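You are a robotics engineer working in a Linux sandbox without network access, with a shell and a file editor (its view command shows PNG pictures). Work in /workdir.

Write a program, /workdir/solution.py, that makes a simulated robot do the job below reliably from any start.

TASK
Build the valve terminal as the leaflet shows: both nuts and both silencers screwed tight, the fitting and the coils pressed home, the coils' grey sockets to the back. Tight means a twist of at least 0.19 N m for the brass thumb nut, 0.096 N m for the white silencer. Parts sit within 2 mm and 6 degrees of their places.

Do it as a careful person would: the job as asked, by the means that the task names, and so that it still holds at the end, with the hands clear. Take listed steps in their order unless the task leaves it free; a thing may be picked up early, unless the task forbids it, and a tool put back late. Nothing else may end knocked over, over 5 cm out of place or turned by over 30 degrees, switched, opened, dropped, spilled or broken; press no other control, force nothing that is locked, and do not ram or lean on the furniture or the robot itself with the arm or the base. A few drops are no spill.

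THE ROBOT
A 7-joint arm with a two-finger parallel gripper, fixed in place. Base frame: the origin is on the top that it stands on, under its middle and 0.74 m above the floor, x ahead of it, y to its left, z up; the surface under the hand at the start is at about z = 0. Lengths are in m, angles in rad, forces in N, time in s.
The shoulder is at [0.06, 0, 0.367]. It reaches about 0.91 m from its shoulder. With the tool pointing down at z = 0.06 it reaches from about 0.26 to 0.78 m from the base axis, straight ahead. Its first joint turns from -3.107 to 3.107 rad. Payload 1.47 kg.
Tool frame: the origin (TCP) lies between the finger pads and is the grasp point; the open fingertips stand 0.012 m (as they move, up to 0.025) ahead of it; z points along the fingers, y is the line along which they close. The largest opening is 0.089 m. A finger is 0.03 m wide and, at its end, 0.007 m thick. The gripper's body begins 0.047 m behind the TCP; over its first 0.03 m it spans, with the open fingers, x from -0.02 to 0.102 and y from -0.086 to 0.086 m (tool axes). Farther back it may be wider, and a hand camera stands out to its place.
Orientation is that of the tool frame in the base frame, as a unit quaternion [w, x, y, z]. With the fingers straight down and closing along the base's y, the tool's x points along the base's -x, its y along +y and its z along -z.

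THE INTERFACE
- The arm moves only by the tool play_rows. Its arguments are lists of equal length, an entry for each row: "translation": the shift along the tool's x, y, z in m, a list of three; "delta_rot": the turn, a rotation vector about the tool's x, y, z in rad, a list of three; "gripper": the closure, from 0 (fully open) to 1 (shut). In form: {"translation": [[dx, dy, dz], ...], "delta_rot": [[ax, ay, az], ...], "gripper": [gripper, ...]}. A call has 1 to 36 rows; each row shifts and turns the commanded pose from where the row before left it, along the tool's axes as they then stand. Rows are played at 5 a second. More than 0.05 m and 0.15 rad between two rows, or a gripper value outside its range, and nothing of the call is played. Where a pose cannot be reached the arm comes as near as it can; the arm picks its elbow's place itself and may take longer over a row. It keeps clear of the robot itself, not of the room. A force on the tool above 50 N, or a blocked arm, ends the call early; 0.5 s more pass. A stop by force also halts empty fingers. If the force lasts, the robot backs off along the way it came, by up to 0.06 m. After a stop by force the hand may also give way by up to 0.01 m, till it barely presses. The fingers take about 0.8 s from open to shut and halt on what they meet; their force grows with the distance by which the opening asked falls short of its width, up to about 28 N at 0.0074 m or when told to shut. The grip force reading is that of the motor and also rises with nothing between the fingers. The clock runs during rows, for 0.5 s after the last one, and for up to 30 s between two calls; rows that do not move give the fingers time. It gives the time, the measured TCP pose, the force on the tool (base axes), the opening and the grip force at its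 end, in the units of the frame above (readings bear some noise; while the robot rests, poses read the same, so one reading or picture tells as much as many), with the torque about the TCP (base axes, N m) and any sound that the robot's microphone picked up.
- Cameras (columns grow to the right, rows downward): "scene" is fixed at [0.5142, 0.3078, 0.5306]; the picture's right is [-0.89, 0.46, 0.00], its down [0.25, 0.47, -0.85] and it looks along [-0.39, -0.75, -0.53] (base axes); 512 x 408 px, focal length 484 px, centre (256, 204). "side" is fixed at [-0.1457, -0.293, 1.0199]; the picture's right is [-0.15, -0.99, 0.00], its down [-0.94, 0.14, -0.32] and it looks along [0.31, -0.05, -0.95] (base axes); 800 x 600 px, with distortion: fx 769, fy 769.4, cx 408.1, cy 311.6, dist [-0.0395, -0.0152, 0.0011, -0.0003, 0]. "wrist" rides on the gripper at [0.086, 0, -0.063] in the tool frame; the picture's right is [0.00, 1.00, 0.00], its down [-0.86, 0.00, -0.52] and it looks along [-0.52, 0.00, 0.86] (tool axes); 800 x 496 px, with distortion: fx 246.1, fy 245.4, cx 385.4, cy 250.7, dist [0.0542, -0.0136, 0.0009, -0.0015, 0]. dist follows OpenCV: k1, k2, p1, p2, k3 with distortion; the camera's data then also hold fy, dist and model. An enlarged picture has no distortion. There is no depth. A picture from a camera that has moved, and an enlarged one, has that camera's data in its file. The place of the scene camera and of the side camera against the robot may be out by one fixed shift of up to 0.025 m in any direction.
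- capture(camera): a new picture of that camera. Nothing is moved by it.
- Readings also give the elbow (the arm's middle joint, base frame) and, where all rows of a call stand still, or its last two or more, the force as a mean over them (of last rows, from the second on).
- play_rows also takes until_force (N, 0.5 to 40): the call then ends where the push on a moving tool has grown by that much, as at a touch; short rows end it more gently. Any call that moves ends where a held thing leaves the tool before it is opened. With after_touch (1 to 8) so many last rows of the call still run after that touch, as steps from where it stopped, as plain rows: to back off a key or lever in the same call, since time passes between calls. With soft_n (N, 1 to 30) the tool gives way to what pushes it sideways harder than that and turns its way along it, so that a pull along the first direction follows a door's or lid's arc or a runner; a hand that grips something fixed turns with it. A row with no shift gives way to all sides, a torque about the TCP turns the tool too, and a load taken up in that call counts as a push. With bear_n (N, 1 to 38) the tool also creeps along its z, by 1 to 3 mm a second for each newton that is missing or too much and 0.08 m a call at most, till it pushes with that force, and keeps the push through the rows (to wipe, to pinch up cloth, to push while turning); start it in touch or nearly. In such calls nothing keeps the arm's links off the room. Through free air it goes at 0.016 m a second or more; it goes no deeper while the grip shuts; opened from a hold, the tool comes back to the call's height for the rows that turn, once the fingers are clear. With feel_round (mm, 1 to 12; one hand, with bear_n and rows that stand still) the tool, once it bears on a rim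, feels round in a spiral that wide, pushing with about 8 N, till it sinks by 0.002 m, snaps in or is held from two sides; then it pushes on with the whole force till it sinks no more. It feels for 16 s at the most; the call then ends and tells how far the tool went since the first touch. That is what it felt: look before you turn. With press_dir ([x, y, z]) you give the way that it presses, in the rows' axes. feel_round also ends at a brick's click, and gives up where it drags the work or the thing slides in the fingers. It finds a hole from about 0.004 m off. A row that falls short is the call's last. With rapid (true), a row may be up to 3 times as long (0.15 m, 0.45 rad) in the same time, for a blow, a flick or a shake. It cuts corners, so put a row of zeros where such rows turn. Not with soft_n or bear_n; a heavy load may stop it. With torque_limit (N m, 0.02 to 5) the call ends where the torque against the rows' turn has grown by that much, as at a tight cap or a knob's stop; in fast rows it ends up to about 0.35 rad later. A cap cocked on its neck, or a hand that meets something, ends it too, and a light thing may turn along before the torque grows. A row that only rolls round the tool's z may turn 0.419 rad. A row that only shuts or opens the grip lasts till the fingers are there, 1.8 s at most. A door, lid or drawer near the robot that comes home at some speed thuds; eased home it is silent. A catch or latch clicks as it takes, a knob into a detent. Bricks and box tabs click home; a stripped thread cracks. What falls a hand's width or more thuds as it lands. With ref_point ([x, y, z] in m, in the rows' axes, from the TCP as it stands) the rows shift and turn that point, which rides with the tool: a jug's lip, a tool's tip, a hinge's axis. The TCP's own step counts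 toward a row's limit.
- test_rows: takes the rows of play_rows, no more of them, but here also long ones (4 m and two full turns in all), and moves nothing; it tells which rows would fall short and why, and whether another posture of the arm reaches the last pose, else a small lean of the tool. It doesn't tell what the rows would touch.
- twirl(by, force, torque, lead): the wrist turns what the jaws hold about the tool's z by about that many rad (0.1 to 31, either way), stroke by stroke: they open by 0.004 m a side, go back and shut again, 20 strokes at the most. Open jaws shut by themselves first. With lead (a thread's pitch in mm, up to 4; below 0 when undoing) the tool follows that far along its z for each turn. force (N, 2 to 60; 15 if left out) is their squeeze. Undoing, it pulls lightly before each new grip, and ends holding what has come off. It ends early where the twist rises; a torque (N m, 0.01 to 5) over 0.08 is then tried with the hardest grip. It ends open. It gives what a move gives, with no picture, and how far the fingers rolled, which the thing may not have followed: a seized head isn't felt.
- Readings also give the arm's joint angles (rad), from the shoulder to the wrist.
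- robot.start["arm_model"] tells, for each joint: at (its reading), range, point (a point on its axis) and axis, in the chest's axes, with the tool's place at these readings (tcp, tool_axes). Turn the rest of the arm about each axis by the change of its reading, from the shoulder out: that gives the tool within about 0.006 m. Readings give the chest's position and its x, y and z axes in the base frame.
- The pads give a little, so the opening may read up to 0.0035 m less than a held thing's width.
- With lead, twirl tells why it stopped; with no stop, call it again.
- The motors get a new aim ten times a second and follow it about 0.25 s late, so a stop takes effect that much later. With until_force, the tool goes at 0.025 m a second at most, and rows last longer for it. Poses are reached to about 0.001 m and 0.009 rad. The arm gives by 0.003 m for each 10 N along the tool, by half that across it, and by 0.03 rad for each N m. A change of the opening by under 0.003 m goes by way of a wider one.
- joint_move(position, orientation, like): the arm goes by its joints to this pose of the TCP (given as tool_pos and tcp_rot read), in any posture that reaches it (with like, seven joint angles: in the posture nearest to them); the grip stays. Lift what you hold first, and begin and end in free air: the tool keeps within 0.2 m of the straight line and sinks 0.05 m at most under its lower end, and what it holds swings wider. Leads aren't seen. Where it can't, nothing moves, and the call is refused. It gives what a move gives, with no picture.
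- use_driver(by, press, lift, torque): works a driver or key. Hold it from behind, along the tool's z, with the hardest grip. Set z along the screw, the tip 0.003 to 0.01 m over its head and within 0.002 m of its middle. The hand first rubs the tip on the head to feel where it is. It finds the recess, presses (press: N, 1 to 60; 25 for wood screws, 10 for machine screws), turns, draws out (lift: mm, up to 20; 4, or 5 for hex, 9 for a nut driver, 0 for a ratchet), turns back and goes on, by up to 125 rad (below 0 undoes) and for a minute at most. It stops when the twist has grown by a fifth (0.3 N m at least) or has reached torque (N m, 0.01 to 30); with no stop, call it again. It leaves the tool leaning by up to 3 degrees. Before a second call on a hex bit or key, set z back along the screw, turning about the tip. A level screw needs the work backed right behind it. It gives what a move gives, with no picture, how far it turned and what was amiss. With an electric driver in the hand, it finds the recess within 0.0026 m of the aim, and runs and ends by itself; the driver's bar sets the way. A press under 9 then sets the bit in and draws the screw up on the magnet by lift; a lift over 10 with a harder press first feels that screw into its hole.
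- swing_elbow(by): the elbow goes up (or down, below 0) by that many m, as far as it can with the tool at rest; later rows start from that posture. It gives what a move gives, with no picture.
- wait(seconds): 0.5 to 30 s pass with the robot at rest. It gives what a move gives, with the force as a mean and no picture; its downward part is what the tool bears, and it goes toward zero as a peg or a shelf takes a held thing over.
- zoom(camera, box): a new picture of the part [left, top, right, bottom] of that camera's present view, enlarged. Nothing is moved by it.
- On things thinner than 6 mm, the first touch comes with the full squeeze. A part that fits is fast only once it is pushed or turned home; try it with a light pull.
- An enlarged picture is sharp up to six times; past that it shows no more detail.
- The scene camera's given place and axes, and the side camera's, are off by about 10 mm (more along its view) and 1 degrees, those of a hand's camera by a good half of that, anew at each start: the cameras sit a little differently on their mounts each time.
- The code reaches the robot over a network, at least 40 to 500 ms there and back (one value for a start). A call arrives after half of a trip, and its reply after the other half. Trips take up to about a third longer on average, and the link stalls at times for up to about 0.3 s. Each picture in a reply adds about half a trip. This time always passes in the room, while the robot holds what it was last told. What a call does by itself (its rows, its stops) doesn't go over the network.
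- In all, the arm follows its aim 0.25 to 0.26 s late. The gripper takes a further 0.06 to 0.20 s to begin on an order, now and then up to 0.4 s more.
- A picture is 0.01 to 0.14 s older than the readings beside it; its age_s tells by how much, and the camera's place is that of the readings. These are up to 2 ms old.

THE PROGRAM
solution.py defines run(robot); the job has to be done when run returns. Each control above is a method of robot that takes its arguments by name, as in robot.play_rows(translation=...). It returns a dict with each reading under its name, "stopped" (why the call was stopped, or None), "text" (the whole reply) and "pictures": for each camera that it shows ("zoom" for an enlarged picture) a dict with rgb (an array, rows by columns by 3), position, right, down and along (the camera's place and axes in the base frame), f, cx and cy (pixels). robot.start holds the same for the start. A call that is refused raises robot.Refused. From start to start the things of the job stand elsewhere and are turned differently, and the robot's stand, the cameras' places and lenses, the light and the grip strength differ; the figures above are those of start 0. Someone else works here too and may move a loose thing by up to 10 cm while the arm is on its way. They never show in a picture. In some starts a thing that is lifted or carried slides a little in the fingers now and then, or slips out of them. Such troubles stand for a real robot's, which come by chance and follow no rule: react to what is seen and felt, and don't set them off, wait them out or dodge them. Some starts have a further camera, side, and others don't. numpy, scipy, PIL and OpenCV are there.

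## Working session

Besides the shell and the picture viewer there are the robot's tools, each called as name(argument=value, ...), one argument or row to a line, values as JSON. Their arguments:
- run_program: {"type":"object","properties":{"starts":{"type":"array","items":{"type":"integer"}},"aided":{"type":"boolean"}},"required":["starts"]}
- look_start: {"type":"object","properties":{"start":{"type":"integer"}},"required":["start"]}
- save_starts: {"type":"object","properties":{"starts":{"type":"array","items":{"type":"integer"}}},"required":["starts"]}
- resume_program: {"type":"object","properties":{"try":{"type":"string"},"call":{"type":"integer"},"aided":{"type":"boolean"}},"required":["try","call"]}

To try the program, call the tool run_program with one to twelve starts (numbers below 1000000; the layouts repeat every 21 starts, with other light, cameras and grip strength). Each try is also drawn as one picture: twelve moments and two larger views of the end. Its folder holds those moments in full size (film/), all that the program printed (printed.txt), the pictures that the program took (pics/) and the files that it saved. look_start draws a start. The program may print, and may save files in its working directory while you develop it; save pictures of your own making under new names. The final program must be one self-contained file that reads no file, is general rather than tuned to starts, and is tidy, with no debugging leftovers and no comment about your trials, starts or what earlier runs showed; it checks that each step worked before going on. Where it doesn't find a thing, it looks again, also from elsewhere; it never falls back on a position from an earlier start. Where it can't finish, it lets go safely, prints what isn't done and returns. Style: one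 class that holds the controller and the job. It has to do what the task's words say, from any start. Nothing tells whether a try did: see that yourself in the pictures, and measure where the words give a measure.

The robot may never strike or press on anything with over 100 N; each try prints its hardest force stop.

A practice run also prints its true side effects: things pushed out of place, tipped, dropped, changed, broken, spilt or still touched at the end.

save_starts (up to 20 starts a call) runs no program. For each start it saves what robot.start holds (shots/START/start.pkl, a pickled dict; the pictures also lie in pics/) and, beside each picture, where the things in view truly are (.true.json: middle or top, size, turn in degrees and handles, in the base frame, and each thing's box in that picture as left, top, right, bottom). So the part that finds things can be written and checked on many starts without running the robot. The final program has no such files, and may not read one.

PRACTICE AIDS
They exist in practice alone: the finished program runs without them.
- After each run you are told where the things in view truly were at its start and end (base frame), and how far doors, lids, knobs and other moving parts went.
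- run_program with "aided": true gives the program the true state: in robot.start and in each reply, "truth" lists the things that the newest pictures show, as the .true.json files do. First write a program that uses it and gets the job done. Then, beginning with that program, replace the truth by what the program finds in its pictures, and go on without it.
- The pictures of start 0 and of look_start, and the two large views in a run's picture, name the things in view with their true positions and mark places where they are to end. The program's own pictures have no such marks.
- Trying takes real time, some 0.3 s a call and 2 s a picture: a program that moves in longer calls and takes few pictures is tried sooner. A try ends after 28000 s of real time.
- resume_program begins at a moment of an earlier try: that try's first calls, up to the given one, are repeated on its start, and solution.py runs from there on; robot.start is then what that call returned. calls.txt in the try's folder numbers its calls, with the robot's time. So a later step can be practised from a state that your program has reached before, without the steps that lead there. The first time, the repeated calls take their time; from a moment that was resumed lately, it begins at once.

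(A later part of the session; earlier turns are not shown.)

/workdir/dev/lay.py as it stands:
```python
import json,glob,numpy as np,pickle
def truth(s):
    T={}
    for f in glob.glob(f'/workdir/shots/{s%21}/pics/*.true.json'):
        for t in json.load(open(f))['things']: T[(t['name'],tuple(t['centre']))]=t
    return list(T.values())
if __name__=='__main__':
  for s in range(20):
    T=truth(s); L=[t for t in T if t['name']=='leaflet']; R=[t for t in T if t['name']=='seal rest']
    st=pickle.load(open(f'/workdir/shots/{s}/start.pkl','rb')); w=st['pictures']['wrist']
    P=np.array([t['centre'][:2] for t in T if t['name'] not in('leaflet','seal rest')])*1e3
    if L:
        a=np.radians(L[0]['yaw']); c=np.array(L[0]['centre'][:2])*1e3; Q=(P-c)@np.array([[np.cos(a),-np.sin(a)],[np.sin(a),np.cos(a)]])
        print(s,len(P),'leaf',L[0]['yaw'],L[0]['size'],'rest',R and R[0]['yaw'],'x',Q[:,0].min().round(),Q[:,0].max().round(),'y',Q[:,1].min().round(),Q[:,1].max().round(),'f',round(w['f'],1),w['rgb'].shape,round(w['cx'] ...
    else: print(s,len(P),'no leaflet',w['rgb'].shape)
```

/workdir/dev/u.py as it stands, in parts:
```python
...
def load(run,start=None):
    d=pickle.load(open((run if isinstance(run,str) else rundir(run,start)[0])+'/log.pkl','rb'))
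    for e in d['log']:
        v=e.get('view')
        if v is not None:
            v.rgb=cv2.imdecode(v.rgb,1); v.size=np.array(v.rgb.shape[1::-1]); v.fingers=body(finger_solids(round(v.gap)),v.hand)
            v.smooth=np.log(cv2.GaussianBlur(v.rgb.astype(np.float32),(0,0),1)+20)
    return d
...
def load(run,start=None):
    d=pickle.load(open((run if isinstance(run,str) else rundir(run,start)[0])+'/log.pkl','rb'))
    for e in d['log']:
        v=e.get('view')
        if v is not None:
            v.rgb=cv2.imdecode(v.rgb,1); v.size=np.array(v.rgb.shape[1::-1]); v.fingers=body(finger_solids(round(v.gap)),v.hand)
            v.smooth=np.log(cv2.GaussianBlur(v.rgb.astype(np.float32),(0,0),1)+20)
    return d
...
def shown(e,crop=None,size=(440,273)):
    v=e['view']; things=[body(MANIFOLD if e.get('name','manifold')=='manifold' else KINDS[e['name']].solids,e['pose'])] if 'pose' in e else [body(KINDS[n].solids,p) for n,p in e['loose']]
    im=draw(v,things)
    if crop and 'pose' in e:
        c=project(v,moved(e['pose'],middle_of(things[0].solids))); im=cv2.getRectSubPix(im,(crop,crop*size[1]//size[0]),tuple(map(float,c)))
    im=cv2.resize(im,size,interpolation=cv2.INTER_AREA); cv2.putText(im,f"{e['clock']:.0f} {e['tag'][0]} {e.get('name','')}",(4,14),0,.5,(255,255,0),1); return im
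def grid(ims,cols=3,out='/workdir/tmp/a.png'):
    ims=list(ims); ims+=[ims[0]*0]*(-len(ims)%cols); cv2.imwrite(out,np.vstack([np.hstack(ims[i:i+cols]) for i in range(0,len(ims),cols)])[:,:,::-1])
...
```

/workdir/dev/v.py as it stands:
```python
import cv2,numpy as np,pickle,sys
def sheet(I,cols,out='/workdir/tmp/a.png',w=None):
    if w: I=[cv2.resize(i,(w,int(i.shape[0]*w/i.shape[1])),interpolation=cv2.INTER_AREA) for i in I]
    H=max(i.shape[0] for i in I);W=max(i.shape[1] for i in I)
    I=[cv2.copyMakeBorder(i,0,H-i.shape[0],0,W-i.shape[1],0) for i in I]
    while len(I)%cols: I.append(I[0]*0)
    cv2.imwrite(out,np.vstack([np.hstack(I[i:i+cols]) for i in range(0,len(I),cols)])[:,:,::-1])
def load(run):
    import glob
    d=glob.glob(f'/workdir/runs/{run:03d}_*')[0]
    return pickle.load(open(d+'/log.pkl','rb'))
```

```bash
cd /workdir; for s in 1 10; do cat runs/028_start$s/printed.txt | tail -3; tail -3 runs/028_start$s/full.txt | cut -c1-200; done; dmesg 2>/dev/null | tail -3; cat /sys/fs/cgroup/memory.events 2>/dev/null; cat /sys/fs/cgroup/memory.max /sys/fs/cgroup/memory.peak 2>/dev/null; free -m; for s in 1 10 12; do echo == $s; grep -E "DROP|TROUBLE|SEAT|SHOVE|SLIP|FELT|TRUTH|refused|no route|LOCATE" runs/028_start$s/trace.txt | cut -c1-130 | head -50; done
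```

```text
[937] > zoom [275.44  29.46 166.84] [-0.3, 0.6, -0.6] 20.5 None []
[943] > joint_move [261.2  243.39 167.25] [-0.7, 0.5, 0.1] 20.5 None []
[943] > zoom [261.2  243.39 167.25] [-0.7, 0.5, 0.1] 20.5 None []
[692] > joint_move [480.15 -67.09 178.64] [0.4, -0.9, 0.7] 28.8 None []
[695] > joint_move [580.25 -16.19 167.04] [-0.8, 0.2, 0.7] 28.8 None []
[695] > zoom [580.25 -16.19 167.04] [-0.8, 0.2, 0.7] 28.8 None []
               total        used        free      shared  buff/cache   available
Mem:            3991         264        3824          13          54        3727
Swap:              0           0           0
== 1
[286] DROP above blue valve [428.34 -74.46 103.03]
[290] TROUBLE the blue valve slipped out of the fingers 
[313] LOCATE blue valve [427.41 -74.53  61.94] 0.0 1.272 2.842 4 45
[313] SEAT? blue valve [-0.52 -0.63 -0.16] 0.291 1.0
[374] DROP above red valve [ 455.47 -101.38  107.3 ]
[379] TROUBLE the red valve slipped out of the fingers 
[400] LOCATE red valve [ 454.73 -101.44   61.56] 0.0 1.279 2.459 4 45
[400] SEAT? red valve [-0.18 -0.43 -0.54] 0.804 1.0
[447] DROP way yellow valve [ 476.21 -176.82  102.79]
[451] TROUBLE the yellow valve slipped out of the fingers 
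[469] LOCATE yellow valve [ 609.43 -127.85   46.69] 109.646 0.132 18.721 4 100
[498] LOCATE yellow valve [502.09   2.89  30.21] 102.8 0.25 -0.277 4 100
[520] SEAT? yellow valve [ -49.03 -203.92  -32.89] 11.748 1.0
[538] DROP above yellow valve [ 482.43 -127.86  102.6 ]
[543] TROUBLE the yellow valve slipped out of the fingers 
[566] LOCATE yellow valve [565.77 -92.21  14.53] 86.808 1.061 -1.402 4 45
[566] SEAT? yellow valve [  5.09  87.32 -20.09] 47.746 0.056
[594] LOCATE yellow valve [565.3  -92.64  13.61] 86.504 1.209 -0.363 4 45
[711] DROP above bar [ 446.23 -109.53  111.39]
[716] TROUBLE the bar slipped out of the fingers 
[733] LOCATE bar [ 454.   -103.44   71.68] 89.3 0.632 33.53 4 100
[768] LOCATE bar [ 454.66 -103.7    71.32] 89.403 0.849 33.034 4 100
[842] LOCATE bar [ 454.43 -103.53   71.13] 90.5 0.655 32.452 4 110
[875] LOCATE bar [ 454.64 -103.92   71.39] 89.971 0.795 33.347 4 110
[910] LOCATE bar [ 513.13 -250.52   89.32] 98.152 0.344 11.181 4 110
== 10
[185] LOCATE plate [286.85  91.76  17.42] 0.0 1.565 -0.553 4 45
[248] LOCATE plate [271.12 143.5   17.42] 0.0 1.495 -0.078 4 45
[480] DROP above nut [397.76 -61.99 101.73]
[484] TROUBLE the nut slipped out of the fingers 
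[501] LOCATE nut [504.41  -4.02  46.07] 107.41 0.153 31.242 4 100
[530] LOCATE nut [ 583.95 -229.75   35.09] 110.63 0.233 19.896 4 100
[596] LOCATE nut [107.98 274.78  22.9 ] 27.814 0.769 10.135 4 60
[626] LOCATE nut [271.43 382.31  19.61] 98.57 0.351 6.048 4 60
[642] LOCATE nut [204.24 455.3   23.82] 154.223 0.4 8.769 4 60
[668] LOCATE nut [504.25  -9.47  71.02] 108.745 0.244 56.114 4 110
== 12
[107] DROP hover fitting [ 420.25 -108.38   38.41]
[112] TROUBLE the fitting slipped out of the fingers 
[134] LOCATE fitting [ 420.41 -108.4    36.25] 0.0 1.516 -8.064 4 45
[134] SEAT? fitting [-0.15  0.47  0.94] 0.0 1.0
[176] DROP way silencer [ 386.67 -109.54  102.53]
[182] TROUBLE the silencer slipped out of the fingers 
[199] LOCATE silencer [ 385.01 -103.67   51.7 ] 0.0 1.203 0.099 4 100
[199] SEAT? silencer [ 7.47 -6.2   6.7 ] 0.0 1.0
[228] LOCATE silencer [ 384.97 -103.66   51.7 ] 0.0 1.213 -0.284 4 45
[252] DROP above silencer [384.33 -94.39  94.56]
[256] TROUBLE the silencer slipped out of the fingers 
[277] LOCATE silencer [385.97  62.95   9.63] 91.806 1.549 0.444 4 45
[277] SEAT? silencer [-93.92  97.37 -12.99] 0.0 -0.032
[300] LOCATE silencer [385.89  62.9    9.96] 92.828 1.613 0.633 4 45
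[341] TROUBLE the silencer slipped out of the fingers 
[349] SEAT? silencer [ 165.72 -184.12  -23.32] 0.0 1.0
[498] LOCATE silencer [ 349.1  -424.78    9.9 ] 92.737 1.572 0.83 4 45
[567] DROP above silencer [ 531.02 -241.86   78.18]
[573] TROUBLE the silencer slipped out of the fingers 
[591] LOCATE silencer [ 525.58 -212.26   51.7 ] 0.0 1.22 0.662 4 100
[591] SEAT? silencer [-24.33  16.33   6.7 ] 0.0 1.0
[623] LOCATE silencer [ 525.3  -212.38   51.7 ] 0.0 1.198 -0.004 4 45
[651] DROP above silencer [ 531.37 -240.88   89.98]
[656] TROUBLE the silencer slipped out of the fingers 
[677] LOCATE silencer [ 449.93 -296.      9.74] 92.21 1.561 0.514 4 45
[677] SEAT? silencer [-22.78 -75.09 -12.72] 0.0 -0.039
[706] LOCATE silencer [ 449.88 -295.99    9.86] 92.581 1.467 0.555 4 45
[734] TROUBLE the silencer slipped out of the fingers 
[755] LOCATE silencer [ 458.96 -295.44    9.79] 92.298 1.518 0.847 4 45
[755] SEAT? silencer [ -11.03 -111.22  -12.64] 0.0 -0.04
[794] LOCATE silencer [ 458.88 -295.34    9.7 ] 92.041 1.517 0.901 4 45
[850] LOCATE silencer [ 400.27 -366.83    9.53] 91.407 1.506 0.534 4 45
[1061] DROP hover plate [ 426.42 -144.52   47.37]
[1066] TROUBLE the plate slipped out of the fingers 
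[1089] LOCATE plate [ 426.38 -144.38   31.51] 0.0 1.734 0.168 4 45
[1089] SEAT? plate [-0.49  0.24  0.  ] 0.057 1.0
[1143] DROP way plate [344.24 -26.42 110.33]
[1147] TROUBLE the plate slipped out of the fingers 
[1154] SEAT? plate [-170.39   41.08  -30.  ] 10.372 1.0
[1180] DROP above plate [ 454.09 -170.28  100.79]
[1185] TROUBLE the plate slipped out of the fingers 
[1208] LOCATE plate [ 495.64 -126.14   11.63] 19.896 1.927 0.436 4 45
[1208] SEAT? plate [ -2.44  61.58 -19.79] 0.592 0.94
[1239] LOCATE plate [ 495.84 -126.19   11.53] 20.259 1.926 0.371 4 45
[1305] TROUBLE the plate slipped out of the fingers 
[1311] SEAT? plate [   0.32 -190.24  -30.03] 45.684 1.0
[1382] DROP hover plate [ 481.18 -198.59   45.89]
[1387] TROUBLE the plate slipped out of the fingers 
[1412] LOCATE plate [ 480.7  -197.98   31.51] 0.0 1.8 0.425 4 45
[1412] SEAT? plate [-0.18  0.71  0.  ] 0.738 1.0
```

```bash
cd /workdir; for s in 3 15 19; do echo == $s; grep -E "DROP|TROUBLE|SEAT|SHOVE|SLIP|FELT|TRUTH|refused|no route|LOCATE" runs/028_start$s/trace.txt | awk '$0!~/xxxx/' | cut -c1-105 | head -64; done
```

```text
== 3
[449] DROP hover nut [432.35 -99.81  91.39]
[453] TROUBLE the nut slipped out of the fingers 
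[478] LOCATE nut [432.91 -99.2   90.91] 0.0 1.204 5.042 4 45
[478] SEAT? nut [0.15 0.21 5.06] 0.0 1.0
[698] DROP way nut [ 550.41 -298.22  103.81]
[703] TROUBLE the nut slipped out of the fingers 
[723] LOCATE nut [ 593.23 -264.93   12.15] 89.897 1.526 0.051 4 45
[723] SEAT? nut [108.8   -7.46 -62.87] 0.0 0.002
[746] LOCATE nut [ 593.27 -264.79   12.33] 91.004 1.343 -0.743 4 45
[806] LOCATE nut [ 447.82 -282.94   12.12] 88.164 1.2 0.266 4 45
[878] DROP above nut [ 525.85 -192.74  102.56]
[883] TROUBLE the nut slipped out of the fingers 
[905] LOCATE nut [ 490.31 -164.57   75.19] 0.0 0.999 34.325 4 45
[905] SEAT? nut [-45.03  -5.38 -10.66] 0.0 1.0
[934] LOCATE nut [ 490.34 -164.98   75.72] 0.0 0.985 34.847 4 45
[951] SHOVE nut [ 502.34 -144.19  106.97] [ 485.34 -173.64  106.97] -0.524 0.0
[977] LOCATE nut [433.88 -99.05  85.87] 0.0 0.865 -21.697 4 100
[1003] LOCATE nut [ 532.72 -187.22   87.83] 85.358 0.211 45.719 4 100
[1082] LOCATE nut [298.5  354.78  20.61] 96.788 0.463 7.281 4 60
[1108] LOCATE nut [251.84 421.46  60.12] 138.147 0.406 43.941 4 60
[1138] LOCATE nut [434.4  -98.94  87.22] 0.0 0.792 -20.348 4 110
[1169] LOCATE nut [ 515.55 -192.22   93.4 ] 67.213 0.193 6.757 4 110
[1193] LOCATE nut [ 544.54 -223.51   73.53] 87.082 0.151 31.372 4 110
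[1220] LOCATE nut [496.95 210.08  36.43] 70.522 0.0 24.592 4 110
[1220] TROUBLE a nut was not found 
[1247] LOCATE nut [434.41 -99.41  86.72] 0.0 0.878 -20.846 4 100
[1274] LOCATE nut [ 500.83 -192.6   113.69] 69.59 0.24 71.898 4 100
[1346] LOCATE nut [298.22 356.48  21.26] 100.84 0.452 7.29 4 60
[1360] LOCATE nut [304.14 486.62  20.93] 83.714 0.346 8.749 4 60
[1388] LOCATE nut [ 631.76 -282.19   47.94] 107.206 0.212 33.14 4 110
[1416] LOCATE nut [ 555.78 -195.28   75.3 ] 137.259 0.28 29.105 4 110
[1435] LOCATE nut [ 766.92 -377.85   25.31] 65.376 0.544 13.784 4 110
[1462] LOCATE nut [512.26 219.83  37.62] 15.265 0.0 25.365 4 110
[1462] TROUBLE a nut was not found 
[1490] LOCATE nut [432.98 -85.26  53.  ] 100.609 0.16 9.082 4 100
[1518] LOCATE nut [ 542.99 -156.35   85.76] 22.856 0.272 43.138 4 100
[1590] LOCATE nut [298.33 353.7   12.82] 93.664 0.467 1.629 4 60
[1603] LOCATE nut [249.03 440.74  33.09] 79.084 0.525 21.024 4 60
[1629] LOCATE nut [433.78 -98.65  86.05] 1.738 0.769 0.628 4 110
[1629] SEAT? nut [-131.94    1.3     0.2 ] 0.0 1.0
[1667] LOCATE nut [432.39 -99.32  86.02] 0.0 0.772 -21.55 4 45
[1692] LOCATE nut [ 526.36 -151.21  100.13] 119.543 0.278 21.217 4 100
[1719] LOCATE nut [433.37 -99.64  86.52] 0.0 0.77 -21.051 4 100
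[1789] LOCATE nut [296.92 353.12  12.95] 94.575 0.451 -0.626 4 60
[1801] LOCATE nut [236.39 417.91  15.19] 152.509 0.392 2.584 4 60
[1814] LOCATE nut [257.27 427.52  24.01] 78.19 0.506 11.898 4 60
[1838] LOCATE nut [ 537.24 -116.96   82.73] 115.536 0.033 67.098 4 110
[1866] LOCATE nut [433.7  -99.42  85.9 ] 0.0 0.908 -21.673 4 110
[1920] LOCATE nut [432.53 -99.84  85.73] 0.0 0.801 -21.839 4 45
[1944] LOCATE nut [ 532.21 -153.58   98.16] 24.711 0.255 22.46 4 100
[1971] LOCATE nut [433.95 -98.89  86.02] 1.475 0.844 0.57 4 100
[2034] LOCATE nut [297.92 354.84  17.34] 96.724 0.352 4.102 4 60
[2057] LOCATE nut [ 544.81 -117.92   75.87] 58.317 0.032 64.405 4 110
[2086] LOCATE nut [434.22 -99.12  86.64] 0.971 0.81 -21.025 4 110
[2143] LOCATE nut [431.65 -98.59  82.53] 9.845 0.555 -26.012 4 45
[2168] LOCATE nut [ 533.72 -154.36   94.86] 115.009 0.322 16.278 4 100
[2196] LOCATE nut [435.46 -99.25  88.32] 0.0 0.78 -19.247 4 100
[2258] LOCATE nut [298.96 354.68  15.94] 93.716 0.495 3.133 4 60
[2271] LOCATE nut [247.5  444.52  23.51] 93.291 0.513 10.845 4 60
[2290] LOCATE nut [256.19 426.6   12.19] 82.317 0.378 0.762 4 60
[2314] LOCATE nut [ 534.42 -138.13  105.86] 73.54 0.15 63.948 4 110
[2343] LOCATE nut [435.33 -99.28  88.08] 0.0 0.834 -19.486 4 110
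[2399] LOCATE nut [431.94 -97.26  83.51] 9.064 0.669 -24.973 4 45
[2424] LOCATE nut [ 544.68 -144.91   96.15] 88.588 0.165 83.975 4 100
== 15
[113] DROP hover fitting [349.56 -36.66  39.18]
[118] TROUBLE the fitting slipped out of the fingers 
[151] LOCATE fitting [350.63 -35.91  35.38] 3.894 1.252 -9.192 4 45
[151] SEAT? fitting [-0.84  1.4   0.11] 0.0 0.998
[180] LOCATE fitting [350.28 -36.53  36.34] 0.0 1.099 -7.965 4 45
[208] DROP above fitting [351.   -36.15  85.7 ]
[213] TROUBLE the fitting slipped out of the fingers 
[245] LOCATE fitting [350.65 -36.63  36.33] 0.0 1.261 -7.982 4 45
[245] SEAT? fitting [0.22 0.11 1.02] 0.0 1.0
[287] DROP way silencer [ 510.14 -154.05  102.6 ]
[292] TROUBLE the silencer slipped out of the fingers 
[312] LOCATE silencer [331.19 -72.41  92.26] 17.708 0.228 40.173 4 100
[341] LOCATE silencer [326.21 -58.14  42.38] 1.298 0.306 -9.423 4 100
[399] LOCATE silencer [ 618.97 -261.82    9.57] 91.683 1.466 1.073 4 45
[399] SEAT? silencer [363.51  44.72 -13.09] 0.0 -0.029
[423] LOCATE silencer [ 618.88 -261.72    9.73] 92.13 1.448 0.757 4 45
[476] LOCATE silencer [ 436.32 -327.07    9.63] 91.798 1.391 1.265 4 45
[546] DROP above silencer [314.25 -21.4   98.24]
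[551] TROUBLE the silencer slipped out of the fingers 
[569] LOCATE silencer [324.38 -25.03  51.7 ] 0.0 1.248 0.446 4 100
[569] SEAT? silencer [9.44 4.73 6.7 ] 0.0 1.0
[602] LOCATE silencer [324.29 -24.99  51.7 ] 0.0 1.155 0.648 4 45
[808] DROP above silencer [ 461.41 -169.17   77.97]
[813] TROUBLE the silencer slipped out of the fingers 
[836] LOCATE silencer [ 449.46 -269.53    9.84] 92.677 1.46 0.686 4 45
[836] SEAT? silencer [ 75.08 -97.59 -12.45] 0.0 -0.047
[877] LOCATE silencer [ 449.39 -269.61    9.88] 92.753 1.49 1.072 4 45
[930] LOCATE silencer [ 436.23 -330.79    9.93] 92.769 1.499 0.711 4 45
[1015] DROP above silencer [ 461.19 -168.81   77.66]
[1021] TROUBLE the silencer slipped out of the fingers 
[1041] LOCATE silencer [ 467.16 -155.19   51.7 ] 0.0 1.195 0.178 4 100
[1041] SEAT? silencer [-5.56 13.62  6.7 ] 0.0 1.0
[1073] LOCATE silencer [ 466.9 -155.2   51.7] 0.0 1.15 0.377 4 45
[1243] DROP above plate [356.99 -73.43 103.92]
[1248] TROUBLE the plate slipped out of the fingers 
[1267] LOCATE plate [369.84 -90.95  31.51] 0.0 1.965 0.653 4 45
[1267] SEAT? plate [22.19 -3.75  0.  ] 1.948 1.0
[1297] LOCATE plate [369.9  -90.99  31.65] 0.428 1.927 0.606 4 45
[1348] LOCATE plate [369.72 -91.    31.51] 0.0 1.983 0.268 4 45
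[1397] LOCATE plate [369.85 -90.98  31.9 ] 1.623 1.784 0.054 4 45
[1446] LOCATE plate [369.74 -90.97  31.51] 0.0 1.953 0.646 4 45
[1492] LOCATE plate [369.9  -91.01  32.02] 1.916 1.646 0.072 4 45
[1512] SHOVE plate [ 333.13 -127.78   56.41] [ 357.17 -103.74   56.41] 0.785 0.0
[1543] LOCATE plate [387.46 -73.48  31.51] 0.0 1.903 0.515 4 45
[1593] LOCATE plate [387.45 -73.49  31.51] 0.0 1.893 0.523 4 45
[1650] TROUBLE no way was found to take the plate 
[1673] LOCATE plate [387.16 -73.38  31.51] 0.0 1.941 0.789 4 45
[1673] SEAT? plate [22.02 20.93  0.  ] 0.301 1.0
[1705] LOCATE plate [387.35 -73.41  31.51] 0.0 1.94 0.511 4 45
[1756] LOCATE plate [387.43 -73.49  31.51] 0.0 1.778 0.483 4 45
[1804] LOCATE plate [387.41 -73.39  31.51] 0.0 1.743 0.583 4 45
[1855] LOCATE plate [387.24 -73.43  31.51] 0.0 2.193 0.605 4 45
[1905] LOCATE plate [387.44 -73.18  31.51] 0.0 2.194 0.369 4 45
[1953] LOCATE plate [387.38 -73.48  31.51] 0.0 1.723 0.707 4 45
[2004] LOCATE plate [387.36 -73.42  31.51] 0.0 1.892 0.656 4 45
[2061] TROUBLE no way was found to take the plate 
[2081] LOCATE plate [387.4  -73.44  31.51] 0.0 2.182 0.902 4 45
[2081] SEAT? plate [22.23 21.05  0.  ] 0.302 1.0
[2112] LOCATE plate [387.27 -73.34  31.51] 0.0 1.936 0.429 4 45
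[2162] LOCATE plate [387.41 -73.39  32.17] 0.0 1.9 30.659 4 45
[2183] SHOVE plate [ 353.47 -107.33   56.56] [377.52 -83.29  56.56] 0.785 0.0
[2212] LOCATE plate [409.32 -52.36  29.76] 6.052 2.082 25.038 4 100
[2261] LOCATE plate [409.12 -52.18  30.51] 5.89 2.186 25.966 4 45
[2340] DROP hover plate [356.41 -72.9   46.85]
== 19
[91] TROUBLE the fitting is not where it was 
[111] LOCATE fitting [ 583.7  -278.27    7.52] 85.554 1.178 -0.315 4 45
[111] SEAT? fitting [283.66 -18.55 -14.59] 0.0 0.078
[133] LOCATE fitting [ 583.25 -278.54    7.5 ] 85.219 1.294 -0.468 4 45
[357] DROP hover blue valve [ 391.98 -109.77   46.81]
[361] TROUBLE the blue valve slipped out of the fingers 
[380] LOCATE blue valve [ 391.72 -110.58   62.39] 0.545 1.185 -0.512 4 45
[380] SEAT? blue valve [0.49 0.2  0.29] 0.141 1.0
[437] DROP above red valve [ 418.75 -136.91  183.44]
[442] TROUBLE the red valve slipped out of the fingers 
[459] LOCATE red valve [ 445.34 -159.58   52.38] 66.523 1.369 -0.483 4 100
[459] SEAT? red valve [8.29 2.29 7.79] 0.365 0.398
[490] LOCATE red valve [ 445.49 -159.54   51.92] 67.22 1.28 0.019 4 45
[555] DROP above red valve [ 418.84 -137.13  101.56]
[560] TROUBLE the red valve slipped out of the fingers 
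[578] LOCATE red valve [ 404.7  -128.24   60.25] 1.453 1.168 30.526 4 100
[578] SEAT? red valve [-15.32  -3.79  -1.84] 0.217 1.0
[609] LOCATE red valve [ 405.1  -128.23   61.55] 0.0 1.198 2.446 4 45
[678] DROP above yellow valve [ 445.73 -163.91  106.36]
[683] TROUBLE the yellow valve slipped out of the fingers 
[704] LOCATE yellow valve [ 440.73 -157.94   59.3 ] 0.678 0.985 1.631 4 45
[704] SEAT? yellow valve [-7.75  1.16 -2.8 ] 18.333 1.0
[755] LOCATE yellow valve [ 441.06 -158.11   59.1 ] 0.0 1.066 1.741 4 45
[790] DROP hover yellow valve [ 445.24 -164.09   46.52]
[794] TROUBLE the yellow valve slipped out of the fingers 
[814] LOCATE yellow valve [ 444.95 -164.06   61.15] 0.0 1.114 2.054 4 45
[814] SEAT? yellow valve [-0.14 -0.37 -0.95] 0.231 1.0
[860] DROP way bar [ 443.   -119.47  111.77]
[864] TROUBLE the bar slipped out of the fingers 
[896] LOCATE bar [462.15 -94.52   8.09] 89.863 1.47 -0.294 4 45
[896] SEAT? bar [  1.55  80.01 -54.92] 5.745 0.002
[930] LOCATE bar [462.49 -94.58   8.1 ] 89.682 1.162 -0.504 4 45
[949] SHOVE bar [414.5  -11.43  29.4 ] [431.5  -40.88  29.4 ] 0.524 0.0
[989] LOCATE bar [ 471.11 -109.92    8.21] 89.308 1.444 0.318 4 45
[1020] SHOVE bar [414.55 -30.72  29.4 ] [438.59 -54.76  29.4 ] 0.785 0.0
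[1060] LOCATE bar [ 486.59 -126.05    8.1 ] 90.692 1.479 -0.837 4 45
[1091] SHOVE bar [ 548.44 -201.19   29.4 ] [ 531.44 -171.75   29.4 ] 2.094 0.0
[1133] LOCATE bar [ 467.87 -103.61    8.23] 89.429 1.044 -0.492 4 45
[1153] SHOVE bar [423.88 -27.39  29.4 ] [440.88 -56.84  29.4 ] 0.524 0.0
[1193] LOCATE bar [ 466.39 -106.34    8.02] 89.791 1.408 0.006 4 45
[1224] SHOVE bar [ 537.11 -177.04   29.4 ] [ 513.07 -153.     29.4 ] 2.356 0.0
[1267] LOCATE bar [445.96 -87.93   8.34] 89.66 1.45 -0.655 4 45
[1297] SHOVE bar [375.26 -17.21  29.4 ] [399.3  -41.25  29.4 ] -0.785 0.0
[1336] LOCATE bar [ 463.68 -107.72    9.9 ] 68.053 1.123 0.112 4 45
[1369] SLIP
[1415] TROUBLE no way was found to take the bar 
[1432] LOCATE bar [ 394.8  -380.43    8.55] 87.047 1.484 0.893 4 45
[1432] SEAT? bar [ 154.62 -182.02  -54.76] 4.153 0.052
[1458] LOCATE bar [ 393.83 -376.87   20.59] 0.0 0.974 14.581 4 45
[1481] TROUBLE the fingers did not shut properly on the bar 
[1484] SEAT? bar [ 156.97 -174.91  -48.84] 4.457 1.0
[1498] LOCATE bar [ 396.04 -384.76    7.36] 7.009 1.023 2.553 4 45
[1524] TROUBLE the fingers did not shut properly on the bar 
[1539] LOCATE bar [ 393.96 -380.82    8.2 ] 91.117 1.03 2.795 4 45
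[1539] SEAT? bar [ 154.35 -182.89  -54.68] 3.748 -0.019
[1564] LOCATE bar [ 392.44 -379.16    8.52] 93.367 1.245 -1.144 4 45
[1620] LOCATE bar [ 395.38 -375.64    8.44] 87.096 1.387 0.542 4 45
[1641] SHOVE bar [ 382.09 -322.4    30.41] [ 373.29 -355.24   30.41] -0.262 0.435
[1673] LOCATE bar [ 395.42 -397.17    8.9 ] 85.162 1.37 -1.528 4 45
[1733] LOCATE bar [ 399.19 -381.21    8.08] 90.092 1.356 0.932 4 45
[1767] LOCATE bar [ 398.47 -381.25    8.81] 86.836 1.135 -0.599 4 45
[1830] LOCATE bar [ 388.14 -371.79    8.16] 88.646 1.278 2.332 4 45
[1855] SLIP
[1888] LOCATE bar [ 391.5 -382.6    9.3] 90.366 1.158 -1.396 4 45
```

```bash
cd /workdir; awk -F'[][]' '$2>=1336 && $2<=1900' runs/028_start19/trace.txt | grep -v "^\[[0-9]*\] side" | cut -c1-150 | head -70; cat > tmp/v1.py <<'E'
exec(open('/workdir/dev/u.py').read())
d=load(28,19); L=[e for e in d['log'] if e.get('view') is not None and 'pose' in e]
ims=[shown(e,size=(440,273)) for e in L if e['tag'][0]=='side' and round(e['clock'])==1458]+[shown(e,size=(440,273)) for e in L if e['tag'][0] in('steady','slid?','near') and 1336<e['clock']<1720][:8]
grid(ims,4)
E
python3 tmp/v1.py
```

```text
[1336] LOCATE bar [ 463.68 -107.72    9.9 ] 68.053 1.123 0.112 4 45
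[1336] plan bar 45.578 3 pitch 0.0 roll 0 side 0 room 2.5 width 12
[1357] near bar [-0.16 -0.33 -2.81] 0.538
[1363] held bar [-0.84 -6.   26.14] gap 12.1
[1363] plan bar 27.236 1 pitch -25.255 roll 0 side 6 room 2.5 width 16
[1369] steady 0.535
[1369] slid? [ 0.1  -0.   -0.72] [-0.   -1.38 -0.  ] 0.99
[1369] SLIP
[1382] set down bar [ 387.76 -381.98   16.16] -0.785
[1415] still silencer 0.53
[1415] still silencer 0.532
[1415] still bar 0.535
[1415] TROUBLE no way was found to take the bar 
[1419] inspect bar [ 396.68 -384.52   13.72] 0.88
[1432] LOCATE bar [ 394.8  -380.43    8.55] 87.047 1.484 0.893 4 45
[1432] SEAT? bar [ 154.62 -182.02  -54.76] 4.153 0.052
[1444] inspect bar [ 388.75 -383.48    9.76] 0.983
[1458] LOCATE bar [ 393.83 -376.87   20.59] 0.0 0.974 14.581 4 45
[1458] plan bar -9.297 -1 pitch 0.0 roll 0 side 0 room 7 width 16
[1474] near bar [-0.54  0.22 -0.38] 0.339
[1481] TROUBLE the fingers did not shut properly on the bar 
[1484] inspect bar [ 396.95 -380.98   14.16] 0.802
[1484] SEAT? bar [ 156.97 -174.91  -48.84] 4.457 1.0
[1485] inspect bar [ 376.92 -355.95   14.12] 0.785
[1498] LOCATE bar [ 396.04 -384.76    7.36] 7.009 1.023 2.553 4 45
[1498] plan bar 2.013 0 pitch 0.0 roll 0 side 0 room 7 width 16
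[1516] near bar [ 0.79 -0.57  2.51] 0.397
[1524] TROUBLE the fingers did not shut properly on the bar 
[1526] inspect bar [ 404.94 -395.39    9.18] 0.901
[1539] LOCATE bar [ 393.96 -380.82    8.2 ] 91.117 1.03 2.795 4 45
[1539] SEAT? bar [ 154.35 -182.89  -54.68] 3.748 -0.019
[1550] inspect bar [ 393.92 -390.89    8.77] 0.959
[1564] LOCATE bar [ 392.44 -379.16    8.52] 93.367 1.245 -1.144 4 45
[1564] plan bar 45.501 3 pitch 0.0 roll 0 side 0 room 7 width 12
[1578] near bar [-0.35  0.4   2.02] 0.664
[1584] held bar [-0.02 -6.   24.08] gap 12.2
[1584] plan bar 23.952 1 pitch -25.226 roll 0 side 4 room 4.5 width 16
[1589] steady 0.892
[1598] set down bar [ 389.49 -381.25   19.43] -0.782
[1607] inspect bar [ 388.69 -386.82   15.48] 0.461
[1620] LOCATE bar [ 395.38 -375.64    8.44] 87.096 1.387 0.542 4 45
[1641] SHOVE bar [ 382.09 -322.4    30.41] [ 373.29 -355.24   30.41] -0.262 0.435
[1657] found bar 1.742 [ 384.91 -397.02    7.3 ] 0.001
[1660] inspect bar [ 386.79 -397.87    9.35] 0.976
[1673] LOCATE bar [ 395.42 -397.17    8.9 ] 85.162 1.37 -1.528 4 45
[1673] plan bar 42.099 3 pitch -16.0 roll 0 side 0 room 7 width 12
[1687] near bar [-1.71  0.43  2.36] 0.73
[1693] held bar [-0.45 -6.   24.13] gap 11.9
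[1693] plan bar 20.57 1 pitch 18.771 roll 0 side 0 room 7 width 16
[1700] steady 0.557
[1711] set down bar [ 388.92 -382.84   22.34] -0.757
[1720] inspect bar [ 391.3  -394.39   20.15] 0.46
[1733] LOCATE bar [ 399.19 -381.21    8.08] 90.092 1.356 0.932 4 45
[1754] inspect bar [ 393.91 -386.16   10.88] 0.982
[1767] LOCATE bar [ 398.47 -381.25    8.81] 86.836 1.135 -0.599 4 45
[1767] plan bar 40.635 3 pitch 0.0 roll 0 side 0 room 7 width 12
[1786] near bar [ 0.16 -0.04 -1.75] 0.659
[1792] held bar [ 0.36 -6.   23.91] gap 11.8
[1792] plan bar 24.738 1 pitch -25.253 roll 0 side 6 room 4.5 width 16
[1798] steady 0.99
[1808] set down bar [ 389.01 -378.59   17.5 ] -0.783
[1816] inspect bar [ 393.94 -376.84   11.46] 0.888
[1830] LOCATE bar [ 388.14 -371.79    8.16] 88.646 1.278 2.332 4 45
[1830] plan bar 45.511 3 pitch 0.0 roll 0 side 0 room 7 width 12
[1845] near bar [ 1.5  -1.59  2.02] 0.731
[1851] held bar [-0.19  6.   24.28] gap 11.9
[1851] plan bar 3.355 0 pitch 0.0 roll 0 side 0 room 7 width 16
[1855] steady 0.034
[1855] slid? [0.05 2.34 2.65] [-0.    1.34  0.  ] 0.399
[1855] SLIP
```

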